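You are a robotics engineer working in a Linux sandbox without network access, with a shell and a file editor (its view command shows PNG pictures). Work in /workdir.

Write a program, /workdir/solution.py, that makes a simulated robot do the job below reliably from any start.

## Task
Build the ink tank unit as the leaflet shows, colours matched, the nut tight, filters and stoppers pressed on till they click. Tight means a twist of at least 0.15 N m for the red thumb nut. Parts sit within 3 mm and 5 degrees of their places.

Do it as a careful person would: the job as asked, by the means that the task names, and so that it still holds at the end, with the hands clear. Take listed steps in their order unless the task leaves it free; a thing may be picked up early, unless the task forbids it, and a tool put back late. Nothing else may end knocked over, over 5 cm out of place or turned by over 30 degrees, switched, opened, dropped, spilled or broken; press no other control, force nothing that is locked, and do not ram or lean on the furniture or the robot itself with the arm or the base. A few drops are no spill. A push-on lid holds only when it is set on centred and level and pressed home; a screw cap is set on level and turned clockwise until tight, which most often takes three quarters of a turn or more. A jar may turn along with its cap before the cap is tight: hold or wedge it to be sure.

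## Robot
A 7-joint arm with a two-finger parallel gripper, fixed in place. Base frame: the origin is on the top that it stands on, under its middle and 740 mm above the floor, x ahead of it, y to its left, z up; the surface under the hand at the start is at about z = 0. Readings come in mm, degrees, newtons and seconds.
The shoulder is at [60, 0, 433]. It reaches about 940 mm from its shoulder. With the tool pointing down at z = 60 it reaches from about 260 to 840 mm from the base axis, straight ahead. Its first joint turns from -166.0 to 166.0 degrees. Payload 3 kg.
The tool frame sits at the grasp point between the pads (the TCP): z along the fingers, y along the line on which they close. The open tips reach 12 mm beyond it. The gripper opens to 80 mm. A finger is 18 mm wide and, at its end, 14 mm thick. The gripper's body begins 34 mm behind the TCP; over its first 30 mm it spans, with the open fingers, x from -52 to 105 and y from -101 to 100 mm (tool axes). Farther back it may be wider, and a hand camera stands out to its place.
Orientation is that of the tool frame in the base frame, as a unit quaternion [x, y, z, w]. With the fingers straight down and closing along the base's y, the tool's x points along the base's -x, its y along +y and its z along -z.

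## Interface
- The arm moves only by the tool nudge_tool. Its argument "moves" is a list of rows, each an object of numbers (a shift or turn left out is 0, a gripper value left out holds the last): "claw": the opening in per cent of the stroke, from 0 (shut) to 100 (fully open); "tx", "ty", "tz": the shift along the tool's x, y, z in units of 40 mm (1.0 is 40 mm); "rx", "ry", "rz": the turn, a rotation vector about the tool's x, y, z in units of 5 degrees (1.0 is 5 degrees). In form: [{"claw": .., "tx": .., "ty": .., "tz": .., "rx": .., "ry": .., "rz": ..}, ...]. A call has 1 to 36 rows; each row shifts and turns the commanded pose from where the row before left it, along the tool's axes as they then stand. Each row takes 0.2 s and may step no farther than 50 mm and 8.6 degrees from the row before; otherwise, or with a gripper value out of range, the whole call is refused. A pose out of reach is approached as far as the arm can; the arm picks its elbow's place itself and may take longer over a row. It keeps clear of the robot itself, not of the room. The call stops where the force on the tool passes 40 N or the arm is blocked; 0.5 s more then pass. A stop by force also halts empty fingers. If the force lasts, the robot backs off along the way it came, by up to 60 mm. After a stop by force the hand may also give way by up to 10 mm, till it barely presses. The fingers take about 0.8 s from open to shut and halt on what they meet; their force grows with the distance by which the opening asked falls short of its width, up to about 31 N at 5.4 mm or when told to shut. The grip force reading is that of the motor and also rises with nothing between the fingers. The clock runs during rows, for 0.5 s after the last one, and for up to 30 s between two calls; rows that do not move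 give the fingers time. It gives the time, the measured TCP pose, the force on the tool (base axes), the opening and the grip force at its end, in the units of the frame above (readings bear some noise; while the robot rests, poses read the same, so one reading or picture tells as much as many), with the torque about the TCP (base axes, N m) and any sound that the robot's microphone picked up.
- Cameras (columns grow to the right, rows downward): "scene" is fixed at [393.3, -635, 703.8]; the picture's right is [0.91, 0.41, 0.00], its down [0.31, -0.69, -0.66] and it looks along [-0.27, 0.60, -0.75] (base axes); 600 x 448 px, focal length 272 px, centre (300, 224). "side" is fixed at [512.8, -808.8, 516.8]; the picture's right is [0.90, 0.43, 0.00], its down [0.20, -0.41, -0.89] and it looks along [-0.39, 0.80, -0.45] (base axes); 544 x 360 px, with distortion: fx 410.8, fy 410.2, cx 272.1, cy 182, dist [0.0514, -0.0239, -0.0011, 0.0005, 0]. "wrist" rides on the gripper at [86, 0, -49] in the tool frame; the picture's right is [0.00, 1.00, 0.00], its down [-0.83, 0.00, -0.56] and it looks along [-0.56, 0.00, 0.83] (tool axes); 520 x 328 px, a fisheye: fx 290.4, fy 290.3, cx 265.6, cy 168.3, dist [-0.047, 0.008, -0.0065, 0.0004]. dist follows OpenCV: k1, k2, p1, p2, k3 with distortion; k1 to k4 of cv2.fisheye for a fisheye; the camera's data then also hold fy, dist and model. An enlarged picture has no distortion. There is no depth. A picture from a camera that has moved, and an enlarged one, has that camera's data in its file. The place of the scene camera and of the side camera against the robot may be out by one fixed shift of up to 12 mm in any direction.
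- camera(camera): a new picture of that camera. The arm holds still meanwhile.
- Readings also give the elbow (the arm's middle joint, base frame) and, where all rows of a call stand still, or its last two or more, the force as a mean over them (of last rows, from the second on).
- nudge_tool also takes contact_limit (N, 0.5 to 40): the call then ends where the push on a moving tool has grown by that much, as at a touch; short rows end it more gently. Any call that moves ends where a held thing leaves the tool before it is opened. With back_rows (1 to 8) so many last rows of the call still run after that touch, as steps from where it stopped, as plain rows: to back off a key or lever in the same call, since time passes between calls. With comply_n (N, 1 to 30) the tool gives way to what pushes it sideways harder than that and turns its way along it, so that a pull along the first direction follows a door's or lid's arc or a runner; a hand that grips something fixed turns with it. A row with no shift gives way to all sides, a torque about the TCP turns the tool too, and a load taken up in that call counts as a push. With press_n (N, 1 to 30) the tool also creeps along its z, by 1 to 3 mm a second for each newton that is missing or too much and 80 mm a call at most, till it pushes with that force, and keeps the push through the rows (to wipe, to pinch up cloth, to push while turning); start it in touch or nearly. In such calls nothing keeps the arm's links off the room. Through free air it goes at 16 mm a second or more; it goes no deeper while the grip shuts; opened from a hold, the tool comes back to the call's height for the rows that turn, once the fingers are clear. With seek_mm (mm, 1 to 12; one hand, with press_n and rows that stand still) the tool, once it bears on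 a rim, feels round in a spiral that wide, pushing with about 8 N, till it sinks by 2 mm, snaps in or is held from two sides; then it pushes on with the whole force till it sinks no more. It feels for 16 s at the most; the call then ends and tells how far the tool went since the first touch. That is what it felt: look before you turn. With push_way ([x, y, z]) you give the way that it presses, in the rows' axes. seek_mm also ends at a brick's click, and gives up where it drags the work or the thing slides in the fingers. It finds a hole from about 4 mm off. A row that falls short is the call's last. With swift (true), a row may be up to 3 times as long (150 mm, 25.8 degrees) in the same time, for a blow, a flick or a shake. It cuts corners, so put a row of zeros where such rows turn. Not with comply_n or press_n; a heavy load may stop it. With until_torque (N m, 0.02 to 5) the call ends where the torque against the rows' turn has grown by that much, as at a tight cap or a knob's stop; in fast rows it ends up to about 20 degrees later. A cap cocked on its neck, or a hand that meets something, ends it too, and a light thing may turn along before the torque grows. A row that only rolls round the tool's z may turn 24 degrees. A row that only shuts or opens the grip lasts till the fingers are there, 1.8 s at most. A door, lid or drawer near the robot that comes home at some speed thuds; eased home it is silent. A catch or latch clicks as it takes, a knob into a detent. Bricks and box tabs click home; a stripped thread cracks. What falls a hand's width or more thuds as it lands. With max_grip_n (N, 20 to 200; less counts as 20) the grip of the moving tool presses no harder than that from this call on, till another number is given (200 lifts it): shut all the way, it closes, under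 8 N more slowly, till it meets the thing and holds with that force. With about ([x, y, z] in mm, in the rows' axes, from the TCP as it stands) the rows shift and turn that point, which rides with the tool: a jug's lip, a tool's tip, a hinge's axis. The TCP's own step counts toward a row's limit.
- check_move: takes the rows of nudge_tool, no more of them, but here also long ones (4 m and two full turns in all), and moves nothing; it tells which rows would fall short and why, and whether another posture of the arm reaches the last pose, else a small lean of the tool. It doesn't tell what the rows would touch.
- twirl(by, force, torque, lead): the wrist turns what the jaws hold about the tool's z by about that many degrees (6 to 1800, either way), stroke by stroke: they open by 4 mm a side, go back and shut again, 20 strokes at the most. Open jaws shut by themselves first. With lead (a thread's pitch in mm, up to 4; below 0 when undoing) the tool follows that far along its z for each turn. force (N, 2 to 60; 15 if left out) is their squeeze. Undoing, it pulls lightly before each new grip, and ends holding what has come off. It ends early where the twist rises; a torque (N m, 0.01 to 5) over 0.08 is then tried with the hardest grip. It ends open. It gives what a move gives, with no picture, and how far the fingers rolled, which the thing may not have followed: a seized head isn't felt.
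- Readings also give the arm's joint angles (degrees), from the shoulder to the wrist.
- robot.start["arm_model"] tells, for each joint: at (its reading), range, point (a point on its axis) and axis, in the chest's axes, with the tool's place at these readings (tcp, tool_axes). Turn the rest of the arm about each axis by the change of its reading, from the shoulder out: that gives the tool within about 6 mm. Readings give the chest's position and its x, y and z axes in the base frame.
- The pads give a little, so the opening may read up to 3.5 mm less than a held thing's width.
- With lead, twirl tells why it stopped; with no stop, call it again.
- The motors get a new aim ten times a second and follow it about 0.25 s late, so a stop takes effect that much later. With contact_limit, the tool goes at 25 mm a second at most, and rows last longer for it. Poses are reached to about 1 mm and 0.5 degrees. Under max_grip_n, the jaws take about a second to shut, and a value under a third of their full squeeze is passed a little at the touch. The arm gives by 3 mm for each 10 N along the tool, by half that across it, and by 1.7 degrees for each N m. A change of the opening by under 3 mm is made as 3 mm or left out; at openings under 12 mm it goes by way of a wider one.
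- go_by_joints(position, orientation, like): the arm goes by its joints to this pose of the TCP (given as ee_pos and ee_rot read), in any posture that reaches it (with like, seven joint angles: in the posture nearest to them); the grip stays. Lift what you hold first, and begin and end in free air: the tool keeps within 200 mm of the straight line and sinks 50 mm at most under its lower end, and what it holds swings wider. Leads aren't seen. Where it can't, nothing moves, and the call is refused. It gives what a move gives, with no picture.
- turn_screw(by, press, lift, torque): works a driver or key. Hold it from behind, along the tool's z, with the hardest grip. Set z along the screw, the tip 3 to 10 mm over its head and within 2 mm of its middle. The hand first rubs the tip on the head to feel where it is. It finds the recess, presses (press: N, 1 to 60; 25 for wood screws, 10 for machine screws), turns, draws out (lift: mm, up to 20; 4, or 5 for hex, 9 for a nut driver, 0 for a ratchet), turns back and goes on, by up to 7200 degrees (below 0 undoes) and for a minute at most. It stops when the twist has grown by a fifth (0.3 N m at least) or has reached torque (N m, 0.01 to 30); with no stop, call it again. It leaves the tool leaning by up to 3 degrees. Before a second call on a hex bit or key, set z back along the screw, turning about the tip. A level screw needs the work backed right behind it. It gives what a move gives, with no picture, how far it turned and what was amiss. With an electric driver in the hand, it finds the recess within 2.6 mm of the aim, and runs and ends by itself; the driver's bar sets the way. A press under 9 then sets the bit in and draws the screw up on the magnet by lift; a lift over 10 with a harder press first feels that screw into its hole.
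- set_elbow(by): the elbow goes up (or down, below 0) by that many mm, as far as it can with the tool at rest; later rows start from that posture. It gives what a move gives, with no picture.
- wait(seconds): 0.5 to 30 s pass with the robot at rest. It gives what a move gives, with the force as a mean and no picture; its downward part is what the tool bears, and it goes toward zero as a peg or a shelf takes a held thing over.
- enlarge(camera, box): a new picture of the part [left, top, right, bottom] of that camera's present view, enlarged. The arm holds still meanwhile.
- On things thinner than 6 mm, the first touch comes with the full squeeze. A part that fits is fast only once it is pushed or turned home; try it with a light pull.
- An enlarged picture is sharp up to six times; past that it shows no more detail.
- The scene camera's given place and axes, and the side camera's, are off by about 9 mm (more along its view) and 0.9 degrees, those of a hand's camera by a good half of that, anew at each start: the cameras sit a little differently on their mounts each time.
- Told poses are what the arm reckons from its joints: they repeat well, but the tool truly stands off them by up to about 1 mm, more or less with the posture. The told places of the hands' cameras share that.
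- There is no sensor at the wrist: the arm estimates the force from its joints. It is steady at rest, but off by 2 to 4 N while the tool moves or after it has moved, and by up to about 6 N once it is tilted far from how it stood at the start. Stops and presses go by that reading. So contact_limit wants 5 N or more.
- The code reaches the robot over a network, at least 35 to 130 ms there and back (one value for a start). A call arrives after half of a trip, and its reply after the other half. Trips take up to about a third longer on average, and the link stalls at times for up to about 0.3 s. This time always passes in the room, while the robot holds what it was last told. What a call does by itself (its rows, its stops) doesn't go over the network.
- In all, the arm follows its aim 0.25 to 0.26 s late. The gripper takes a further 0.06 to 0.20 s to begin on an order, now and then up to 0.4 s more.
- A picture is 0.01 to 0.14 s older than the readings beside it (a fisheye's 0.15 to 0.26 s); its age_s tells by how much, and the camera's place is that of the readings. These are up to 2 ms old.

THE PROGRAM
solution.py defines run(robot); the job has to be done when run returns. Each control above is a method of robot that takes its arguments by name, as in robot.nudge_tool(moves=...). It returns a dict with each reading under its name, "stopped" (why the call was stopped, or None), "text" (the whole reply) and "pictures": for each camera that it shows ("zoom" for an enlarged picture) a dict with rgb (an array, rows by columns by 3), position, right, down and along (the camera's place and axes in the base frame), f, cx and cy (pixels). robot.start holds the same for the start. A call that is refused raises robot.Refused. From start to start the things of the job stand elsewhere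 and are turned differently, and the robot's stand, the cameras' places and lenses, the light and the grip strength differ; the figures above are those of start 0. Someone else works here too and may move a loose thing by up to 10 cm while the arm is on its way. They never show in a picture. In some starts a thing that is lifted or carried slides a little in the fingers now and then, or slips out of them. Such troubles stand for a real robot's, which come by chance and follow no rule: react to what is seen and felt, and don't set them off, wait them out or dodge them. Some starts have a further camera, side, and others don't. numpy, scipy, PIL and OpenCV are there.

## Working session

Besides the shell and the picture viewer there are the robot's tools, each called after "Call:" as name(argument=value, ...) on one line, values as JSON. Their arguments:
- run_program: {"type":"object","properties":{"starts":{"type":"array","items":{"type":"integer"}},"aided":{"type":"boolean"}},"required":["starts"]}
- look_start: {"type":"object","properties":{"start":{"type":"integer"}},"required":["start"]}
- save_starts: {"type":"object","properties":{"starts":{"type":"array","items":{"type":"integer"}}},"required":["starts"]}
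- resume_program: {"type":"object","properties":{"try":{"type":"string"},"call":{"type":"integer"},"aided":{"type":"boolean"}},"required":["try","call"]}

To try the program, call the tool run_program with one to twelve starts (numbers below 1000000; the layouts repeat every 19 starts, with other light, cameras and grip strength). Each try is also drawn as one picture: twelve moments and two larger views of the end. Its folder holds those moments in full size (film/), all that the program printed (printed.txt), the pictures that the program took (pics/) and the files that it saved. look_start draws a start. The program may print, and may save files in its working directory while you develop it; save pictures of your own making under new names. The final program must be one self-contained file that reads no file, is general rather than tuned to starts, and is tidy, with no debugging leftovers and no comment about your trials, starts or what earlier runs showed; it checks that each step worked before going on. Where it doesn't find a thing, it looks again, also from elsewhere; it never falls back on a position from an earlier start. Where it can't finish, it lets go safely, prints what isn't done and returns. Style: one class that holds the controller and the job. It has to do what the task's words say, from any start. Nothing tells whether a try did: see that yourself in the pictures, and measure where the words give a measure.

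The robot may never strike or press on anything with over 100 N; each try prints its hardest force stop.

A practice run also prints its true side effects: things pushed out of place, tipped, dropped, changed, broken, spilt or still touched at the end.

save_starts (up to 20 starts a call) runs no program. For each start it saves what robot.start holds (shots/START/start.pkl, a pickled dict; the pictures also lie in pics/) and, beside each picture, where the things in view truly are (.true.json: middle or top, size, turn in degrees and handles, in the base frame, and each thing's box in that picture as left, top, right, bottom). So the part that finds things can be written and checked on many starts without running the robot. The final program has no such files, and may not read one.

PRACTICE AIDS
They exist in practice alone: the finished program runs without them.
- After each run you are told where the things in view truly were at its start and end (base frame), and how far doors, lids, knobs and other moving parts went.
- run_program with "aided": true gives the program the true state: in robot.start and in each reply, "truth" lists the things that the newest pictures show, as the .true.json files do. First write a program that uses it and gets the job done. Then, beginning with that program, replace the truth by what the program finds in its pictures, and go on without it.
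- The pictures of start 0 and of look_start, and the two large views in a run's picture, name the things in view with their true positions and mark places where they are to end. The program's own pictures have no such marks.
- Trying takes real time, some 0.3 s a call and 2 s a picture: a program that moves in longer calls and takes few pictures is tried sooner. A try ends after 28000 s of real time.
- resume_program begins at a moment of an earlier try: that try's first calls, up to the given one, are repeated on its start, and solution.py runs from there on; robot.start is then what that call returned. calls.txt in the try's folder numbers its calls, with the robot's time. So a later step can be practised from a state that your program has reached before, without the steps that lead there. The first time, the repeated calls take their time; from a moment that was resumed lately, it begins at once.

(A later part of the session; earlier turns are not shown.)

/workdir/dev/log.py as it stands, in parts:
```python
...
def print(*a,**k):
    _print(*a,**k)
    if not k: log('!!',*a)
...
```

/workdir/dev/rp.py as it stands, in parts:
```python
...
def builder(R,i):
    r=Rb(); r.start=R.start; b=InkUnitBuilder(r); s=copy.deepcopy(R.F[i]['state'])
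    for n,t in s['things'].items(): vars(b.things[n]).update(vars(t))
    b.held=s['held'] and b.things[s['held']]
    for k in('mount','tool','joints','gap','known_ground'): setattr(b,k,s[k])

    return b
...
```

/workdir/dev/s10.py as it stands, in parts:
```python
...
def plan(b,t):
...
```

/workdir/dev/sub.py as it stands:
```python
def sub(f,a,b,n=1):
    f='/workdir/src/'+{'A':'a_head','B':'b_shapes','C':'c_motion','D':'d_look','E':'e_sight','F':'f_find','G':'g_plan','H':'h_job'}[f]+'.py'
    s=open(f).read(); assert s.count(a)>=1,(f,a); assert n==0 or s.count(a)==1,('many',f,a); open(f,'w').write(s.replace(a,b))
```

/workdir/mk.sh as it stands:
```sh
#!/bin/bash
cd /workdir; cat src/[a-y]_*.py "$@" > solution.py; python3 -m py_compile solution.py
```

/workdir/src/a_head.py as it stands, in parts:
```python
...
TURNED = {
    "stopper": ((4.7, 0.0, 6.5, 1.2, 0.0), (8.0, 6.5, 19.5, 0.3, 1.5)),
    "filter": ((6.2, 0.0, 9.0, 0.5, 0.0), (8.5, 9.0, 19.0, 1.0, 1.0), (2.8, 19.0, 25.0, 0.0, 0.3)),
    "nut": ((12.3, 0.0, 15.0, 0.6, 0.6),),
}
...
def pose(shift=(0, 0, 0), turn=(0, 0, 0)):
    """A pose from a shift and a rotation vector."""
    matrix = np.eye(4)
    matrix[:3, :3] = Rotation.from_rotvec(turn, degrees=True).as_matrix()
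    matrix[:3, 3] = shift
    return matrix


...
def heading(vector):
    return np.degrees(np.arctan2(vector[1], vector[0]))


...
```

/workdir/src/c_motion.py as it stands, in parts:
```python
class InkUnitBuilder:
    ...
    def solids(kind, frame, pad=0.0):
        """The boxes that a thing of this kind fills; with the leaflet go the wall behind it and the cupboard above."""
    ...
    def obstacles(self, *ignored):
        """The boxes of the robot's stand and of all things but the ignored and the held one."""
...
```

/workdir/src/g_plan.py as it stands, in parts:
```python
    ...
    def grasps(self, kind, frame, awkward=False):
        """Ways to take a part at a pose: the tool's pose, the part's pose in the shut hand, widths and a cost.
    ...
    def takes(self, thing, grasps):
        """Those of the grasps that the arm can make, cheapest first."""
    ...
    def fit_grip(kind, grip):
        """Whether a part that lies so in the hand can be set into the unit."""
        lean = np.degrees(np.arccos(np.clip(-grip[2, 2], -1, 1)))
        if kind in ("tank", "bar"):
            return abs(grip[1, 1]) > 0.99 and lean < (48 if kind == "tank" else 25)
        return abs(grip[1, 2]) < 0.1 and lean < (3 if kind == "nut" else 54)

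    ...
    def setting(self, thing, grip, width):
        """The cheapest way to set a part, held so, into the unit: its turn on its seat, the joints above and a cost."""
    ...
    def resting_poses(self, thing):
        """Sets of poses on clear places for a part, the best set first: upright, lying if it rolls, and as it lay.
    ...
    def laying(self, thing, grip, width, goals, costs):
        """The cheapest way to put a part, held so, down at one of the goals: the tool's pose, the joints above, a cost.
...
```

```bash
cd /workdir && cat > /tmp/e1.py <<'EOF'
import sys; sys.path.insert(0,'/workdir/dev')
from sub import sub
sub('G','''        load, boxes = self.solids(thing.kind, grip, 3.0), self.obstacles(thing)
''','''        if thing.kind in TURNED:
            grip = grip @ pose(turn=(0, 0, heading(grip[2])))
        load, boxes = self.solids(thing.kind, grip, 3.0), self.obstacles(thing)
''')
sub('G','''        """Those of the grasps that the arm can make, cheapest first."""''','''        """Those of the grasps that the arm can make, cheapest first, and only one of those that hold the part alike."""''')
sub('G','''        return sorted((grasp for grasp in grasps if grasp.cost < np.inf), key=lambda grasp: grasp.cost)
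''','''        found = {}
        for grasp in sorted((grasp for grasp in grasps if grasp.cost < np.inf), key=lambda grasp: grasp.cost):
            key = grasp.grip[:3, 2 * (thing.kind in TURNED):] * (20, 20, 20, 1)[2 * (thing.kind in TURNED):]
            found.setdefault(tuple(np.round(key).astype(int).ravel()), grasp)
        return list(found.values())
''')
EOF
python3 /tmp/e1.py
cat > /tmp/d1.py <<'EOF'
import sys,time; sys.path.insert(0,'/workdir/dev')
exec(open('/workdir/dev/s10.py').read().split("if __name__")[0])
for run,i in (('027_start2',19),('026_start2',28)):
  R=load(run); b=builder(R,i); t=b.things['yellow stopper']
  print(run,[x.name for x in b.things.values() if x.seated])
  plan(b,t)
  sets=list(b.resting_poses(t))
  tk=b.takes(t,b.grasps(t.kind,t.pose))
  print(len(tk))
  for k in tk:
    L=b.laying(t,k.grip,k.width,*sets[1]); S=b.setting(t,k.grip,k.width) if b.fit_grip(t.kind,k.grip) else None
    print('  pitch %.0f'%np.degrees(np.arcsin(k.grip[0,2])),k.grip[:3,3],'cost %.1f'%k.cost,'set',S and round(S.cost,1),'lay',L and ('%.1f'%L.cost,(L.tool@k.grip)[2,2].round(2)))
EOF
python3 /tmp/d1.py
```

```text
027_start2 ['cyan tank', 'magenta tank', 'yellow tank', 'black tank', 'thumb nut', 'cyan filter', 'magenta filter', 'yellow filter', 'black filter', 'cyan stopper', 'clamp bar']
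yellow stopper [385.5 246.5  17.3] cost 3.4 pitch 0 direct set cost 8.4 1.3s
34
  pitch 0 [-0.  -0.  16.3] cost 2.5 set inf lay None
  pitch 0 [-0.  -0.  18.3] cost 2.8 set inf lay None
  pitch 14 [-3.1 -0.  15.9] cost 2.8 set inf lay None
  pitch -14 [ 3.1 -0.  15.9] cost 3.0 set inf lay None
  pitch 0 [-0.  -0.  20.3] cost 3.1 set inf lay None
  pitch 14 [-3.6 -0.  17.9] cost 3.1 set inf lay None
  pitch 28 [-6.1 -0.  14.8] cost 3.2 set inf lay None
  pitch -14 [ 3.6 -0.  17.9] cost 3.3 set inf lay None
  pitch 0 [-0.  -0.  22.3] cost 3.4 set 8.4 lay None
  pitch 14 [-4.1 -0.  19.8] cost 3.4 set inf lay None
  pitch 28 [-7.  -0.  16.5] cost 3.5 set inf lay None
  pitch -14 [ 4.1 -0.  19.8] cost 3.6 set inf lay ('19.3', np.float64(0.5))
  pitch 14 [-4.6 -0.  21.7] cost 3.7 set inf lay None
  pitch -26 [ 5.7  0.  15. ] cost 3.8 set inf lay None
  pitch 38 [-8.  -0.  13.6] cost 3.8 set inf lay None
  pitch 28 [-8.  -0.  18.3] cost 3.8 set inf lay None
  pitch -14 [ 4.6 -0.  21.7] cost 3.9 set inf lay ('19.3', np.float64(0.5))
  pitch 44 [-9.1 -0.  12.8] cost 4.0 set inf lay ('20.1', np.float64(0.5))
  pitch 38 [-9.2 -0.  15.1] cost 4.1 set inf lay ('20.0', np.float64(0.5))
  pitch -26 [ 6.6  0.  16.8] cost 4.1 set inf lay None
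  pitch 28 [-8.9 -0.  20.1] cost 4.1 set inf lay None
  pitch 48 [-9.8 -0.  12.1] cost 4.2 set inf lay ('20.1', np.float64(0.5))
  pitch 44 [-10.4  -0.   14.1] cost 4.3 set inf lay ('20.1', np.float64(0.5))
  pitch 38 [-10.5  -0.   16.7] cost 4.3 set inf lay ('20.0', np.float64(0.5))
  pitch -26 [ 7.5 -0.  18.6] cost 4.3 set inf lay ('19.4', np.float64(0.5))
  pitch 48 [-11.1  -0.   13.3] cost 4.4 set inf lay ('20.1', np.float64(0.5))
  pitch -26 [ 8.3 -0.  20.4] cost 4.5 set inf lay ('15.3', np.float64(0.37))
  pitch 38 [-11.7  -0.   18.3] cost 4.6 set inf lay ('20.0', np.float64(0.5))
  pitch 44 [-11.8  -0.   15.5] cost 4.6 set inf lay ('16.0', np.float64(0.37))
  pitch 48 [-12.6  -0.   14.7] cost 4.7 set inf lay ('16.0', np.float64(0.37))
  pitch 44 [-13.2  -0.   17. ] cost 4.9 set inf lay ('16.0', np.float64(0.37))
  pitch 52 [-13.4  -0.   13.8] cost 4.9 set inf lay ('16.1', np.float64(0.37))
  pitch 48 [-14.1  -0.   16. ] cost 5.0 set inf lay ('16.0', np.float64(0.37))
  pitch 52 [-15.  -0.  15.] cost 5.2 set inf lay ('12.5', np.float64(0.26))
026_start2 ['cyan tank', 'magenta tank', 'yellow tank', 'black tank', 'thumb nut', 'cyan filter', 'magenta filter', 'yellow filter', 'black filter', 'cyan stopper', 'clamp bar']
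yellow stopper [374.3 236.6  14.8] cost 5.6 pitch 44 set 1 cost 16.6 goal [383.5 249.2  16.9] axis [-0.16, 0.91, -0.37] tool z 24 4.1s
8
  pitch -0 [ 0.   0.  -6.7] cost 3.3 set None lay None
  pitch -14 [ 2.  -0.  -4.6] cost 4.0 set None lay None
  pitch 14 [-2.   0.  -4.6] cost 4.3 set None lay ('21.8', np.float64(-0.5))
  pitch -28 [ 3.2 -0.  -2.8] cost 4.8 set None lay None
  pitch -38 [ 4.  -0.  -1.8] cost 5.2 set None lay ('20.5', np.float64(-0.5))
  pitch 26 [-3.1 -0.  -3. ] cost 5.3 set None lay ('17.7', np.float64(-0.37))
  pitch -44 [ 4.4  0.  -1.3] cost 5.6 set None lay ('16.6', np.float64(-0.37))
  pitch -48 [ 4.7  0.  -0.9] cost 5.7 set None lay ('16.4', np.float64(-0.37))
```

```bash
cd /workdir && python3 dev/s10.py 2>&1 | cut -c1-200 && ./mk.sh dev/log.py
```

```text
/workdir/dev/s10.py:18: RuntimeWarning: invalid value encountered in arccos
  g=L.tool@k.grip; s='set %d cost %.1f goal %s axis %s tool z %.0f'%(n,L.cost,b.middle(t,g),g[:3,2].round(2).tolist(),np.degrees(np.arccos(-L.tool[2,2])))
/workdir/dev/s10.py:20: RuntimeWarning: invalid value encountered in arccos
  print(t.name,b.middle(t),'cost %.1f pitch %.0f'%(k.cost,np.degrees(np.arccos(-k.tool[2,2]))),s,'%.1fs'%(time.time()-t0))
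024_start0 231 magenta stopper [  40.9 -246.6    8.3] cost 5.1 pitch 14 set 1 cost 7.1 goal [ 341.8 -313.4   14.3] axis [1.0, -0.0, 0.0] tool z 14 3.4s
024_start0 236 magenta stopper [ 343.3 -194.5   14.3] cost 6.4 pitch 44 set 0 cost 13.1 goal [ 342.5 -314.6   18.1] axis [-0.13, 0.22, 0.97] tool z 31 2.7s
024_start0 255 yellow stopper [ 101.9 -172.1    8.3] cost 8.9 pitch 48 set 1 cost 6.6 goal [ 344.3 -193.3   14.3] axis [0.94, -0.34, 0.0] tool z 0 2.6s
024_start0 260 yellow stopper [ 102.3 -233.6    8.3] cost 6.1 pitch 28 set 1 cost 8.1 goal [ 344.3 -193.3   14.3] axis [0.77, 0.64, 0.0] tool z 28 2.8s
024_start0 290 yellow stopper [ 103.9 -232.8    8.3] cost 5.1 pitch 14 set 1 cost 6.7 goal [ 347.4 -312.2   14.3] axis [1.0, -0.0, 0.0] tool z 14 3.4s
024_start2 234 yellow stopper [ 227.6 -324.4   14.3] cost 10.5 pitch 26 set 0 cost 13.0 goal [ 350.  -270.6   18.1] axis [-0.2, 0.17, 0.97] tool z 49 2.0s
024_start2 239 yellow stopper [ 348.8 -269.9   14.3] cost 5.3 pitch 48 set 0 cost 16.1 goal [383.8 249.6  18. ] axis [-0.1, 0.18, 0.98] tool z 30 2.5s
024_start2 262 black stopper [ 173.  -170.9   14.3] cost 10.0 pitch 44 set 1 cost 7.3 goal [ 346.4 -270.5   14.3] axis [-0.77, -0.64, 0.0] tool z 44 2.5s
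024_start3 200 black filter [ 306.1 -270.1   14.8] cost 15.4 pitch 17 set 1 cost 5.9 goal [ 345.  -170.    14.8] axis [0.94, -0.34, 0.0] tool z 0 1.8s
024_start3 224 cyan stopper [ 182.7 -310.     8.3] cost 7.0 pitch nan set 1 cost 6.7 goal [ 346.  -169.6   14.3] axis [1.0, 0.0, 0.0] tool z nan 2.4s
024_start3 249 magenta stopper [ 180.3 -249.4   14.3] cost 9.4 pitch 14 set 1 cost 6.3 goal [ 348.1 -170.5   14.3] axis [0.94, -0.34, 0.0] tool z nan 2.8s
024_start3 253 magenta stopper [ 180.3 -249.4   14.3] cost 9.4 pitch 14 set 1 cost 6.3 goal [ 348.1 -170.5   14.3] axis [0.94, -0.34, 0.0] tool z 0 2.8s
024_start3 263 yellow stopper [347.8 -90.2  14.3] cost 5.9 pitch 48 set 0 cost 11.9 goal [ 389.3 -210.7   18. ] axis [-0.2, 0.07, 0.98] tool z 30 2.8s
024_start5 161 magenta filter [309.6 -32.1  14.8] cost 12.3 pitch 39 direct set cost 2.8 0.3s
024_start5 224 magenta stopper [172.5 -97.6   8.3] cost 21.9 pitch 42 set 1 cost 7.1 goal [450.9 -26.7  14.3] axis [0.5, 0.87, 0.0] tool z nan 4.4s
024_start5 227 magenta stopper [172.7 -97.4   8.3] cost 22.0 pitch 42 set 1 cost 7.1 goal [450.9 -26.7  14.3] axis [0.5, 0.87, 0.0] tool z nan 4.4s
024_start5 230 yellow stopper [217.7 -13.1  14.3] cost 7.6 pitch 44 direct set cost 7.7 0.3s
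```

Call:
run_program(starts=[0,2,5,6], aided=true)

```text
start 0: the program ran to its end; ended at 1063 s after 684 calls; force stops 0; side effects: none; picture: runs/028_start0/film.png
truly, at the start (base frame, mm): ink tank holder middle [266.0, 50.0, 53.0], turned -90.0 degrees; cyan ink tank middle [269.0, 240.0, 48.0], turned -90.0 degrees; magenta ink tank middle [359.0, 147.0, 42.0], turned -34.0 degrees; yellow ink tank middle [195.0, 240.0, 48.0], turned -90.0 degrees; black ink tank middle [365.0, 27.0, 42.0], turned -120.0 degrees; clamp bar middle [286.0, 360.0, 19.0], turned 0.0 degrees; cyan stopper middle [122.0, -309.0, 8.0], turned 23.0 degrees; cyan air filter middle [396.0, -314.0, 14.0], turned -83.0 degrees; magenta stopper middle [41.0, -248.0, 8.0], turned -74.0 degrees; magenta air filter middle [331.0, -328.0, 14.0], turned -118.0 degrees; yellow stopper middle [103.0, -172.0, 8.0], turned 0.0 degrees; yellow air filter middle [356.0, -160.0, 14.0], turned -18.0 degrees; black stopper middle [218.0, -410.0, 8.0], turned 26.0 degrees; black air filter middle [416.0, -236.0, 14.0], turned -157.0 degrees; red thumb nut middle [333.0, -306.0, 14.0], turned 105.0 degrees; ink unit leaflet middle [586.0, 50.0, 133.0], turned -90.0 degrees
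truly, at the end (base frame, mm): ink tank holder middle [215.0, 55.0, 53.0], turned -97.0 degrees; cyan ink tank middle [225.0, 133.0, 52.0], turned -97.0 degrees; magenta ink tank middle [219.0, 87.0, 52.0], turned -98.0 degrees; yellow ink tank middle [409.0, 313.0, 26.0], turned 4.0 degrees; black ink tank middle [377.0, 72.0, 42.0], turned -80.0 degrees; clamp bar middle [286.0, 360.0, 19.0], turned 1.0 degrees; cyan stopper middle [122.0, -309.0, 8.0], turned 23.0 degrees; cyan air filter middle [396.0, -314.0, 14.0], turned -83.0 degrees; magenta stopper middle [41.0, -248.0, 8.0], turned -74.0 degrees; magenta air filter middle [331.0, -328.0, 14.0], turned -118.0 degrees; yellow stopper middle [103.0, -172.0, 8.0], turned 0.0 degrees; yellow air filter middle [356.0, -160.0, 14.0], turned -18.0 degrees; black stopper middle [218.0, -410.0, 8.0], turned 26.0 degrees; black air filter middle [416.0, -236.0, 14.0], turned -157.0 degrees; red thumb nut middle [333.0, -306.0, 14.0], turned 105.0 degrees; ink unit leaflet middle [586.0, 50.0, 133.0], turned -90.0 degrees
Trouble with the cyan tank: the held thing left the tool.
Trouble with the cyan tank: the unit is no longer where it was.
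Trouble with the cyan tank: the cyan tank can't be set in as it is held.
Trouble with the magenta tank: stopped in row 4: the held thing left the tool.
Trouble with the magenta tank: the arm was held up.
Trouble with the yellow tank: stopped in row 4: the held thing left the tool.
Trouble with the yellow tank: the fingers didn't get a good hold of the yellow tank.
Trouble with the yellow tank: the fingers didn't get a good hold of the yellow tank.
Trouble with the yellow tank: the fingers didn't get a good hold of the yellow tank.
Not done: yellow tank, black tank, thumb nut, cyan filter, magenta filter, yellow filter, black filter, cyan stopper, magenta stopper, yellow stopper, black stopper, clamp bar.

start 2: the program ran to its end; ended at 1026 s after 737 calls; force stops 0; side effects: none; picture: runs/028_start2/film.png
truly, at the start (base frame, mm): ink tank holder middle [266.0, 50.0, 53.0], turned -90.0 degrees; cyan ink tank middle [269.0, 240.0, 48.0], turned -90.0 degrees; magenta ink tank middle [405.0, 140.0, 42.0], turned 98.0 degrees; yellow ink tank middle [195.0, 240.0, 48.0], turned -90.0 degrees; black ink tank middle [416.0, 239.0, 48.0], turned -43.0 degrees; clamp bar middle [286.0, 360.0, 19.0], turned 0.0 degrees; cyan stopper middle [214.0, -397.0, 8.0], turned -165.0 degrees; cyan air filter middle [364.0, -244.0, 15.0], turned -136.0 degrees; magenta stopper middle [21.0, -161.0, 8.0], turned 16.0 degrees; magenta air filter middle [285.0, -231.0, 15.0], turned 62.0 degrees; yellow stopper middle [229.0, -326.0, 14.0], turned -11.0 degrees; yellow air filter middle [361.0, 17.0, 9.0], turned 10.0 degrees; black stopper middle [174.0, -173.0, 14.0], turned -16.0 degrees; black air filter middle [419.0, -232.0, 15.0], turned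 64.0 degrees; red thumb nut middle [363.0, -299.0, 14.0], turned 19.0 degrees; ink fittings tray middle [303.0, -235.0, 8.0], turned -89.0 degrees
truly, at the end (base frame, mm): ink tank holder middle [169.0, 42.0, 53.0], turned -93.0 degrees; cyan ink tank middle [111.0, -449.0, 20.0], turned -71.0 degrees; magenta ink tank middle [405.0, 140.0, 42.0], turned 98.0 degrees; yellow ink tank middle [195.0, 240.0, 48.0], turned -90.0 degrees; black ink tank middle [416.0, 239.0, 48.0], turned -43.0 degrees; clamp bar middle [286.0, 360.0, 19.0], turned 0.0 degrees; cyan stopper middle [214.0, -397.0, 8.0], turned -165.0 degrees; cyan air filter middle [364.0, -244.0, 15.0], turned -136.0 degrees; magenta stopper middle [21.0, -161.0, 8.0], turned 16.0 degrees; magenta air filter middle [285.0, -231.0, 15.0], turned 62.0 degrees; yellow stopper middle [229.0, -326.0, 14.0], turned -11.0 degrees; yellow air filter middle [361.0, 17.0, 9.0], turned 10.0 degrees; black stopper middle [174.0, -173.0, 14.0], turned -16.0 degrees; black air filter middle [419.0, -232.0, 15.0], turned 64.0 degrees; red thumb nut middle [363.0, -299.0, 14.0], turned 19.0 degrees
Trouble with the cyan tank: the unit is no longer where it was.
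Trouble with the cyan tank: I don't find the holder.
Trouble with the cyan tank: I don't find the holder.
Trouble with the cyan tank: I don't find the holder.
Trouble with the cyan tank: I don't find the holder.
Trouble with the cyan tank: I don't find the holder.
Trouble with the cyan tank: I don't find the holder.
Trouble with the cyan tank: I don't find the holder.
Not done: cyan tank, magenta tank, yellow tank, black tank, thumb nut, cyan filter, magenta filter, yellow filter, black filter, cyan stopper, magenta stopper, yellow stopper, black stopper, clamp bar.

start 5: the program ran to its end; ended at 1658 s after 1068 calls; force stops 0; side effects: none; picture: runs/028_start5/film.png
truly, at the start (base frame, mm): ink tank holder middle [506.0, 201.0, 53.0], turned -135.0 degrees; cyan ink tank middle [540.0, 513.0, 42.0], turned -38.0 degrees; magenta ink tank middle [747.0, 228.0, 48.0], turned -135.0 degrees; yellow ink tank middle [638.0, 430.0, 48.0], turned 12.0 degrees; black ink tank middle [621.0, 121.0, 42.0], turned -66.0 degrees; clamp bar middle [740.0, 406.0, 19.0], turned -45.0 degrees; cyan stopper middle [281.0, 41.0, 14.0], turned 148.0 degrees; cyan air filter middle [334.0, -143.0, 15.0], turned -40.0 degrees; magenta stopper middle [173.0, -98.0, 8.0], turned -143.0 degrees; magenta air filter middle [308.0, -32.0, 15.0], turned 78.0 degrees; yellow stopper middle [216.0, -12.0, 14.0], turned 157.0 degrees; yellow air filter middle [551.0, 98.0, 9.0], turned 28.0 degrees; black stopper middle [213.0, 160.0, 8.0], turned -98.0 degrees; black air filter middle [431.0, -97.0, 15.0], turned 86.0 degrees; red thumb nut middle [386.0, -48.0, 14.0], turned -10.0 degrees
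truly, at the end (base frame, mm): ink tank holder middle [506.0, 201.0, 53.0], turned -135.0 degrees; cyan ink tank middle [561.0, 256.0, 52.0], turned -135.0 degrees; magenta ink tank middle [529.0, 224.0, 52.0], turned -135.0 degrees; yellow ink tank middle [638.0, 430.0, 48.0], turned 12.0 degrees; black ink tank middle [621.0, 121.0, 42.0], turned -66.0 degrees; clamp bar middle [740.0, 406.0, 19.0], turned -45.0 degrees; cyan stopper middle [281.0, 41.0, 14.0], turned 148.0 degrees; cyan air filter middle [334.0, -143.0, 15.0], turned -40.0 degrees; magenta stopper middle [173.0, -98.0, 8.0], turned -143.0 degrees; magenta air filter middle [308.0, -32.0, 15.0], turned 78.0 degrees; yellow stopper middle [216.0, -12.0, 14.0], turned 157.0 degrees; yellow air filter middle [551.0, 98.0, 9.0], turned 28.0 degrees; black stopper middle [213.0, 160.0, 8.0], turned -98.0 degrees; black air filter middle [431.0, -97.0, 15.0], turned 86.0 degrees; red thumb nut middle [386.0, -48.0, 14.0], turned -10.0 degrees; ink fittings tray middle [330.0, -33.0, 8.0], turned -135.0 degrees
Trouble with the cyan tank: I don't find the magenta tank.
Trouble with the magenta tank: I don't find the magenta tank.
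Trouble with the yellow tank: I don't find the yellow tank.
Trouble with the yellow tank: I don't find the yellow tank.
Trouble with the yellow tank: I don't find the yellow tank.
Trouble with the yellow tank: I don't find the yellow tank.
Trouble with the yellow tank: I don't find the yellow tank.
Trouble with the yellow tank: I don't find the yellow tank.
Trouble with the yellow tank: I don't find the yellow tank.
Trouble with the yellow tank: I don't find the yellow tank.
Not done: yellow tank, black tank, thumb nut, cyan filter, magenta filter, yellow filter, black filter, cyan stopper, magenta stopper, yellow stopper, black stopper, clamp bar.

start 6: the program ran to its end; ended at 1385 s after 741 calls; force stops 0; side effects: none; picture: runs/028_start6/film.png
truly, at the start (base frame, mm): ink tank holder middle [266.0, 50.0, 53.0], turned -90.0 degrees; cyan ink tank middle [247.0, 296.0, 48.0], turned 81.0 degrees; magenta ink tank middle [415.0, 69.0, 42.0], turned -126.0 degrees; yellow ink tank middle [195.0, 240.0, 48.0], turned -90.0 degrees; black ink tank middle [371.0, 142.0, 42.0], turned 99.0 degrees; clamp bar middle [286.0, 360.0, 19.0], turned 0.0 degrees; cyan stopper middle [232.0, -395.0, 9.0], turned -91.0 degrees; cyan air filter middle [379.0, -259.0, 15.0], turned -39.0 degrees; magenta stopper middle [58.0, -204.0, 8.0], turned -102.0 degrees; magenta air filter middle [366.0, -300.0, 15.0], turned 5.0 degrees; yellow stopper middle [1.0, -199.0, 8.0], turned -149.0 degrees; yellow air filter middle [407.0, -19.0, 9.0], turned -98.0 degrees; black stopper middle [174.0, -320.0, 14.0], turned -78.0 degrees; black air filter middle [319.0, -288.0, 15.0], turned 143.0 degrees; red thumb nut middle [382.0, -218.0, 14.0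], turned 23.0 degrees; ink fittings tray middle [306.0, -240.0, 8.0], turned -90.0 degrees
truly, at the end (base frame, mm): ink tank holder middle [266.0, 49.0, 53.0], turned -90.0 degrees; cyan ink tank middle [266.0, 127.0, 51.0], turned -90.0 degrees; magenta ink tank middle [267.0, 81.0, 51.0], turned -90.0 degrees; yellow ink tank middle [267.0, 17.0, 51.0], turned -89.0 degrees; black ink tank middle [267.0, -28.0, 51.0], turned -89.0 degrees; clamp bar middle [266.0, 50.0, 90.0], turned 90.0 degrees; cyan stopper middle [250.0, 127.0, 96.0], turned 30.0 degrees; cyan air filter middle [282.0, 128.0, 97.0], turned 12.0 degrees; magenta stopper middle [251.0, 81.0, 96.0], turned 87.0 degrees; magenta air filter middle [283.0, 81.0, 97.0], turned -2.0 degrees; yellow stopper middle [251.0, 17.0, 96.0], turned 108.0 degrees; yellow air filter middle [283.0, 17.0, 97.0], turned -11.0 degrees; black stopper middle [251.0, -29.0, 96.0], turned 12.0 degrees; black air filter middle [283.0, -28.0, 97.0], turned -12.0 degrees; red thumb nut middle [266.0, 49.0, 102.0], turned -174.0 degrees; ink unit leaflet middle [582.0, 30.0, 133.0], turned -91.0 degrees
Trouble with the cyan filter: I can't make out how the cyan filter lies in the fingers.
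The ink tank unit is built.
```

```bash
cd /workdir && grep -nE "^==|!!|RECOVER|laid|take[0-9]|#|NO " runs/028_start0/log.txt | cut -c1-230 | head -90
```

```text
9:  NO FACE (array([ 95.9, 180.4,  10.1]), 430)
10:  NO FACE (array([ 96. , -79.6,   9.7]), 430)
35:== cyan tank call 79 t 142 cpu 47
43:  take38 cost 5.5 w 50 tool z [-0.0, 0.0, -1.0] at [268.7 239.7  80.6] part in hand [-0.  -0.  74.3] 0.1s
45:   #100 nudge_tool {'contact_limit': 7.0} [268.7 241.7  80.9] F [-2.4  1.6  0. ] gap 58.1   
47:   #101 nudge_tool {} [268.6 241.6  80.8] F [-3.   1.5  2.1] gap 49.4   
48:   #105 go_by_joints {} [298.6 250.  218.2] F [ 0.5  0.3 -0.2] gap 0.0  heard: thud | stopped: the held thing left the tool 'thud'
49:!! Trouble with the cyan tank: the held thing left the tool.
50:  RECOVER
51:== cyan tank call 106 t 182 cpu 49
59:  take47 cost 4.2 w 50 tool z [-0.12, -0.68, -0.72] at [287.2 246.2  79.7] part in hand [-49.3   0.   54.4] 0.2s
61:   #121 nudge_tool {'contact_limit': 7.0} [287.6 245.1  79.5] F [-0.1 -1.  -2.9] gap 58.3   
63:   #122 nudge_tool {} [287.6 245.1  79.6] F [-0.1 -1.1 -2.8] gap 50.0   
67:!! Trouble with the cyan tank: the unit is no longer where it was.
68:  RECOVER
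69:== cyan tank call 132 t 216 cpu 52
70:   #135 go_by_joints REFUSED it found no way there; nothing moved
77:!! Trouble with the cyan tank: the cyan tank can't be set in as it is held.
78:  RECOVER
79:   #169 nudge_tool {'contact_limit': 7.0} [365.6 279.6  80. ] F [ 0.4 -1.2 -0.4] gap 50.0  stopped in row 16: the force on the tool changed by as much as was asked 
81:  laid
82:== magenta tank call 171 t 276 cpu 56
90:  take65 cost 4.4 w 50 tool z [0.2, -0.14, -0.97] at [357.3 147.7  69.5] part in hand [16.   0.  67.3] 0.2s
92:   #187 nudge_tool {'contact_limit': 7.0} [358.8 146.3  69.1] F [1.7 0.8 0.4] gap 58.1   
94:   #188 nudge_tool {} [358.4 146.1  69.2] F [ 1.4  1.3 -0.1] gap 50.0   
95:   #190 nudge_tool {} [358.3 146.2 109.2] F [1.8 1.6 1.4] gap 0.0  stopped in row 4: the held thing left the tool 
96:!! Trouble with the magenta tank: stopped in row 4: the held thing left the tool.
97:  RECOVER
98:== magenta tank call 192 t 307 cpu 58
106:  take74 cost 4.4 w 50 tool z [0.2, -0.14, -0.97] at [358.9 149.6  69.5] part in hand [16.   0.  67.3] 0.2s
108:   #209 nudge_tool {'contact_limit': 7.0} [360.6 149.3  69.7] F [0.5 0.1 0.3] gap 57.8   
110:   #210 nudge_tool {} [360.6 149.3  69.7] F [0.5 0.  0.5] gap 50.0   
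111:   #217 go_by_joints REFUSED it found no way there; nothing moved
112:   #217 go_by_joints {} [314.4 239.5 172. ] F [ 0.9 -0.7 -0.8] gap 50.0  stops so far: 1 | stopped: the arm was blocked (arm near the robot's body) 
113:!! Trouble with the magenta tank: the arm was held up.
114:  RECOVER
115:   #223 nudge_tool {'contact_limit': 7.0} [344.4 120.5  69.6] F [ 1.1  0.5 -0.3] gap 50.0  stops so far: 1 | stopped in row 17: the force on the tool changed by as much as was asked 
117:  laid
118:== magenta tank call 225 t 363 cpu 61
126:  take83 cost 3.5 w 50 tool z [-0.23, -0.08, -0.97] at [345.8 120.9  69.5] part in hand [16.  -0.  67.3] 0.2s
128:   #239 nudge_tool {'contact_limit': 7.0} [344.4 121.1  70.1] F [0.1 1.6 0. ] gap 58.1  stops so far: 1 
130:   #240 nudge_tool {} [344.5 121.2  70.1] F [0.1 1.5 0.1] gap 50.0  stops so far: 1 
134:   #251 nudge_tool {'contact_limit': 7.0} [219.1  87.1 101. ] F [ 0.3 -0.3 -2.2] gap 50.0  stops so far: 1 
136:   #252 nudge_tool {'contact_limit': 7.0} [219.3  87.2  80.3] F [ 0.3  1.2 -1.9] gap 50.0  stops so far: 1 | stopped in row 8: the force on the tool changed by as much as was asked 
150:== yellow tank call 256 t 409 cpu 65
157:  take104 None 0.1s
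158:  take105 cost 3.9 w 50 tool z [-0.0, -0.62, -0.79] at [194.9 242.5  74.9] part in hand [-40.6   0.   55.3] 0.4s
160:   #275 nudge_tool {'contact_limit': 7.0} [194.9 240.9  74.3] F [-0.4  0.3 -1.7] gap 58.1  stops so far: 1 
162:   #276 nudge_tool {} [195.  240.9  74.3] F [-0.5  0.2 -1.6] gap 50.0  stops so far: 1 
163:   #280 nudge_tool {'contact_limit': 7.0} [241.3 255.8  74.4] F [-1.2 -0.3 -0.2] gap 50.0  stops so far: 1 | stopped in row 16: the force on the tool changed by as much as was asked 
165:  laid
166:== yellow tank call 282 t 448 cpu 68
173:  take113 None 0.2s
174:  take114 cost 3.4 w 50 tool z [-0.23, -0.41, -0.88] at [241.7 256.8  75.2] part in hand [-31.    0.   61.6] 0.4s
176:   #296 nudge_tool {'contact_limit': 7.0} [241.1 255.1  75.5] F [ 1.5 -1.1  0.1] gap 58.1  stops so far: 1 
178:   #297 nudge_tool {} [241.  255.2  75.5] F [ 1.4 -1.  -0.1] gap 50.0  stops so far: 1 
179:   #301 nudge_tool {'contact_limit': 7.0} [241.  253.8  75.7] F [ 0.  -0.9 -1.6] gap 50.0  stops so far: 1 | stopped in row 16: the force on the tool changed by as much as was asked 
181:  laid
182:== black tank call 303 t 481 cpu 72
189:  take122 None 0.2s
190:  take123 cost 3.5 w 40 tool z [-0.21, 0.12, -0.97] at [365.7  27.3  69.5] part in hand [-16.    0.   67.3] 0.3s
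192:   #319 nudge_tool {'contact_limit': 7.0} [366.8  26.6  68.6] F [-0.8 -2.4 -0.7] gap 48.1  stops so far: 1 
194:   #320 nudge_tool {} [367.   26.6  68.6] F [-0.9 -2.4 -0.8] gap 40.0  stops so far: 1 
195:   #324 nudge_tool {'contact_limit': 7.0} [385.3 114.7  68.5] F [-0.3 -0.3  0.2] gap 40.0  stops so far: 1 | stopped in row 16: the force on the tool changed by as much as was asked 
197:  laid
198:== black tank call 326 t 518 cpu 75
205:  take131 None 0.2s
206:  take132 cost 3.0 w 40 tool z [-0.24, -0.04, -0.97] at [383.  113.8  69.5] part in hand [-16.   -0.   67.3] 0.4s
208:   #341 nudge_tool {'contact_limit': 7.0} [384.7 114.1  69.2] F [-1.8 -1.2  0.4] gap 48.1  stops so far: 1 
210:   #342 nudge_tool {} [384.7 114.1  69.2] F [-1.8 -1.   0.5] gap 40.0  stops so far: 1 
211:   #346 nudge_tool {'contact_limit': 7.0} [379.4  74.8  69.5] F [ 2.7 -0.2 -2.3] gap 40.0  stops so far: 1 | stopped in row 15: the force on the tool changed by as much as was asked 
213:  laid
214:== cyan tank call 348 t 554 cpu 78
221:  take140 cost 2.7 w 50 tool z [-0.0, -0.0, -1.0] at [363.8 278.3  75.6] part in hand [ 0.  -0.  69.3] 0.2s
223:   #362 nudge_tool {'contact_limit': 7.0} [362.9 277.4  75.4] F [-0.5 -1.6  1.2] gap 58.1  stops so far: 1 
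225:   #363 nudge_tool {} [362.9 277.4  75.5] F [-0.5 -1.7  1.2] gap 50.0  stops so far: 1 
226:   #367 go_by_joints REFUSED it found no way there; nothing moved
239:   #376 nudge_tool {'contact_limit': 7.0} [224.9 132.  100.9] F [ 1.6  0.3 -1.8] gap 50.0  stops so far: 1 
241:   #377 nudge_tool {'contact_limit': 7.0} [224.6 132.5  79.9] F [2.2 0.1 0.9] gap 50.0  stops so far: 1 
255:== yellow tank call 381 t 600 cpu 83
261:  take169 None 0.2s
262:  take170 cost 3.3 w 50 tool z [-0.12, -0.21, -0.97] at [240.9 254.6  75.5] part in hand [-16.   -0.   67.3] 0.4s
264:   #401 nudge_tool {'contact_limit': 7.0} [241.1 253.8  75.2] F [-0.5 -0.1 -0.1] gap 58.1  stops so far: 1 
266:   #402 nudge_tool {} [241.3 254.1  75.3] F [-0.4  0.3 -0.5] gap 50.0  stops so far: 1 
267:   #406 nudge_tool {'contact_limit': 7.0} [364.5 277.5  75.1] F [-1.1 -0.6 -0.4] gap 50.0  stops so far: 1 | stopped in row 16: the force on the tool changed by as much as was asked 
269:  laid
270:== yellow tank call 408 t 642 cpu 86
276:  take177 None 0.2s
277:  take178 cost 2.5 w 50 tool z [0.0, 0.0, -1.0] at [364.1 277.1  75.6] part in hand [-0.  -0.  69.3] 0.4s
279:   #422 nudge_tool {'contact_limit': 7.0} [365.1 279.1  75.3] F [-0.1  0.7  0.4] gap 58.1  stops so far: 1 
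```

View /workdir/runs/028_start0/film.png

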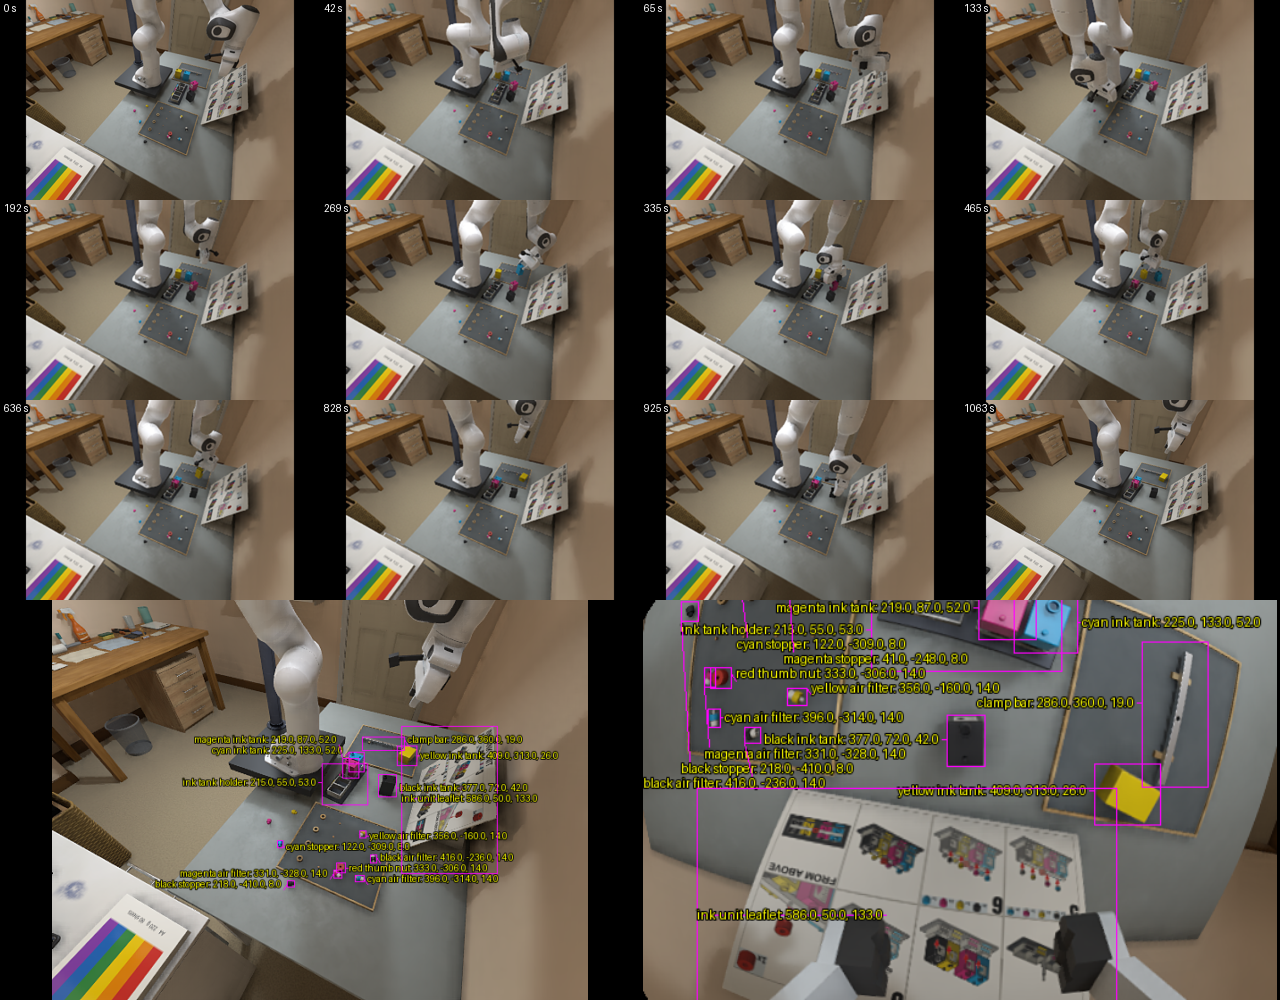

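```bash
cd /workdir && sed -n 58,81p runs/028_start0/log.txt | cut -c1-200; echo ......; sed -n 279,330p runs/028_start0/log.txt | cut -c1-200
```

```text
  fit46 watch_tanks black tank share 0.00 ev -0.0 moved [0. 0. 0.] [ 0. -0. -0.] err [ 0.5  1.3 -2.2]
  take47 cost 4.2 w 50 tool z [-0.12, -0.68, -0.72] at [287.2 246.2  79.7] part in hand [-49.3   0.   54.4] 0.2s
  fit48 pick cyan tank share 0.71 ev 4.7 moved [ 0.4 -1.2 -0. ] [ 0.  -0.  -0.4] err [ 0.2 -1.2 -0.2]
   #121 nudge_tool {'contact_limit': 7.0} [287.6 245.1  79.5] F [-0.1 -1.  -2.9] gap 58.3   
  lower left 0.0
   #122 nudge_tool {} [287.6 245.1  79.6] F [-0.1 -1.1 -2.8] gap 50.0   
  fit49 check_grip cyan tank share 0.81 ev 5.3 moved [ 0.1  1.6 -1.2] [ 0.4  0.2 -0.2] err [ 0.4  0.  -1.2]
  fit50 sight_unit holder share 0.07 ev -5.3 moved [0.6 1.  0. ] [ 0.   0.  -0.3] err [51.6 -3.6 -0.2]
  fit51 sight_unit holder share 0.10 ev -4.7 moved [-2.7  1.5 -0. ] [-0.   0.  -0.8] err [48.3 -3.1 -0.2]
!! Trouble with the cyan tank: the unit is no longer where it was.
  RECOVER
== cyan tank call 132 t 216 cpu 52
   #135 go_by_joints REFUSED it found no way there; nothing moved
  sight52 examine holder [] 0.0s
  sight53 search holder ['0.90/12.0', '0.15/-5.0', '0.13/-5.0'] [215.3  55.3  15.6] axis [0. 0. 1.] err [0.3 0.3 0.1] 1.2s
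  sight54 examine holder ['0.53/4.0', '0.09/-7.9', '0.12/-8.1'] [215.1  55.4  14.8] axis [ 0. -0.  1.] err [ 0.1  0.4 -0.7] 1.7s
  fit55 examine holder share 0.81 ev 12.7 moved [-0.3 -0.1 -0. ] [0.  0.  0.8] err [-0.2  0.3 -0.2]
  fit56 examine fittings tray share 0.34 ev -0.5 moved [ 1.8  3.5 -0. ] [-0.  -0.   0.2] 
  fit57 examine tank tray share 0.51 ev 1.2 moved [ 0.7 -1.6 -0. ] [ 0.  -0.  -0.1] 
!! Trouble with the cyan tank: the cyan tank can't be set in as it is held.
  RECOVER
   #169 nudge_tool {'contact_limit': 7.0} [365.6 279.6  80. ] F [ 0.4 -1.2 -0.4] gap 50.0  stopped in row 16: the force on the tool changed by as much as was asked 
  lower left 3.2
  laid
......
   #422 nudge_tool {'contact_limit': 7.0} [365.1 279.1  75.3] F [-0.1  0.7  0.4] gap 58.1  stops so far: 1 
  lower left 0.0
   #423 nudge_tool {} [365.2 279.1  75.3] F [-0.2  0.7  0.5] gap 50.0  stops so far: 1 
   #427 nudge_tool {'contact_limit': 7.0} [365.  277.   75.3] F [1.3 0.7 0.3] gap 50.0  stops so far: 1 | stopped in row 16: the force on the tool changed by as much as was asked 
  lower left 4.0
  laid
== black tank call 429 t 674 cpu 89
  sight180 examine black tank ['0.82/9.5', '0.82/9.4', '0.82/9.4'] [377.7  74.7  36.6] axis [-0. -0.  1.] err [ 0.7  0.7 -1.4] 2.0s
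  fit181 examine black tank share 0.78 ev 8.6 moved [-0.4 -0.3 -0. ] [ 0.   0.  -0.1] err [ 0.3  0.4 -0.2]
  fit182 examine fittings tray share 0.00 ev -0.0 moved [0. 0. 0.] [ 0.  0. -0.] 
  fit183 examine tank tray share 0.45 ev 0.4 moved [-1.3 -3.3 -0. ] [ 0.  -0.   0.1] 
  fit184 watch_tanks yellow tank share 0.85 ev 4.3 moved [-1.7 -0.7 -1.7] [ 0.6  0.  -0.5] err [-0.8  1.3 -1.9]
  take185 None 0.2s
  take186 cost 3.1 w 40 tool z [-0.24, -0.04, -0.97] at [378.   74.6  69.5] part in hand [-16.    0.   67.3] 0.3s
  fit187 pick black tank share 0.60 ev 3.2 moved [ 0.8  0.3 -0. ] [-0.   0.   0.2] err [ 1.   0.7 -0.2]
   #444 nudge_tool {'contact_limit': 7.0} [379.4  75.   70. ] F [-0.3  1.5 -2.4] gap 48.1  stops so far: 1 
  lower left 0.0
   #445 nudge_tool {} [379.4  75.   70.1] F [-0.4  1.7 -2.3] gap 40.0  stops so far: 1 
   #449 nudge_tool {'contact_limit': 7.0} [378.4  72.8  70.2] F [ 1.  -0.8  2. ] gap 40.0  stops so far: 1 | stopped in row 15: the force on the tool changed by as much as was asked 
  lower left 4.2
  laid
== black tank call 451 t 708 cpu 93
  sight188 examine black tank ['0.81/9.2', '0.80/9.1', '0.80/9.1'] [376.4  72.4  36.4] axis [-0. -0.  1.] err [ 0.4  0.4 -1.6] 1.9s
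  fit189 examine black tank share 0.76 ev 8.0 moved [-0.3 -0.3 -0. ] [ 0.   0.  -0.1] err [ 0.1  0.2 -0.2]
  fit190 examine fittings tray share 0.00 ev -0.0 moved [0. 0. 0.] [ 0.  0. -0.] 
  fit191 examine tank tray share 0.42 ev 0.2 moved [ 0.  -3.3 -0. ] [ 0.  -0.   0.1] 
  fit192 watch_tanks yellow tank share 0.83 ev 3.8 moved [-2.  -0.3 -1.9] [ 0.5 -0.1 -0.8] err [-1.1  1.7 -2.1]
  take193 None 0.2s
  take194 cost 3.1 w 40 tool z [-0.24, -0.04, -0.97] at [376.9  72.3  69.5] part in hand [-16.    0.   67.3] 0.3s
  fit195 pick black tank share 0.62 ev 3.5 moved [ 0.8  0.4 -0. ] [-0.  -0.   0.1] err [ 0.9  0.6 -0.2]
   #466 nudge_tool {'contact_limit': 7.0} [377.7  72.4  70.3] F [0.7 1.2 0.5] gap 48.1  stops so far: 1 
  lower left 0.0
   #467 nudge_tool {} [377.8  72.7  70.3] F [0.8 0.6 0.8] gap 40.0  stops so far: 1 
   #471 nudge_tool {'contact_limit': 7.0} [377.4  72.6  70.5] F [ 0.5  2.5 -0.8] gap 40.0  stops so far: 1 | stopped in row 16: the force on the tool changed by as much as was asked 
  lower left 4.2
  laid
== yellow tank call 473 t 743 cpu 96
  sight196 examine yellow tank ['0.66/5.6', '0.65/5.3', '0.65/5.3'] [364.1 274.9  40.9] axis [-0.  0.  1.] err [ 0.1 -0.1 -3.1] 2.0s
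  fit197 examine yellow tank share 0.74 ev 7.2 moved [-0.4  0.1 -0. ] [ 0.  -0.   0.1] err [-0.2 -0.1 -0.2]
  fit198 examine fittings tray share 0.00 ev -0.0 moved [0. 0. 0.] [ 0.  0. -0.] 
  fit199 examine tank tray share 0.69 ev 5.1 moved [ 0.2  0.1 -0.1] [0. 0. 0.] 
  fit200 watch_tanks black tank share 0.71 ev 1.5 moved [3.4 5.3 3.8] [-0.3 -0.1 -1.5] err [4.1 5.9 3.8]
  take201 None 0.2s
  take202 cost 2.5 w 50 tool z [0.0, 0.0, -1.0] at [363.8 274.9  75.6] part in hand [-0.  -0.  69.3] 0.4s
  fit203 pick yellow tank share 0.59 ev 2.9 moved [ 0.2  2.  -0. ] [-0.  -0.   0.3] err [-0.1  1.9 -0.2]
   #487 nudge_tool {'contact_limit': 7.0} [364.  277.3  75.5] F [ 0.3 -0.6 -0.6] gap 58.1  stops so far: 1 
  lower left 0.0
   #488 nudge_tool {} [364.  277.3  75.6] F [ 0.5 -0.5 -0.5] gap 49.7  stops so far: 1 
   #492 nudge_tool {'contact_limit': 7.0} [365.4 276.9  75.8] F [-0.8  0.4  1.5] gap 49.7  stops so far: 1 | stopped in row 16: the force on the tool changed by as much as was asked 
  lower left 4.3
  laid
== yellow tank call 494 t 776 cpu 99
```

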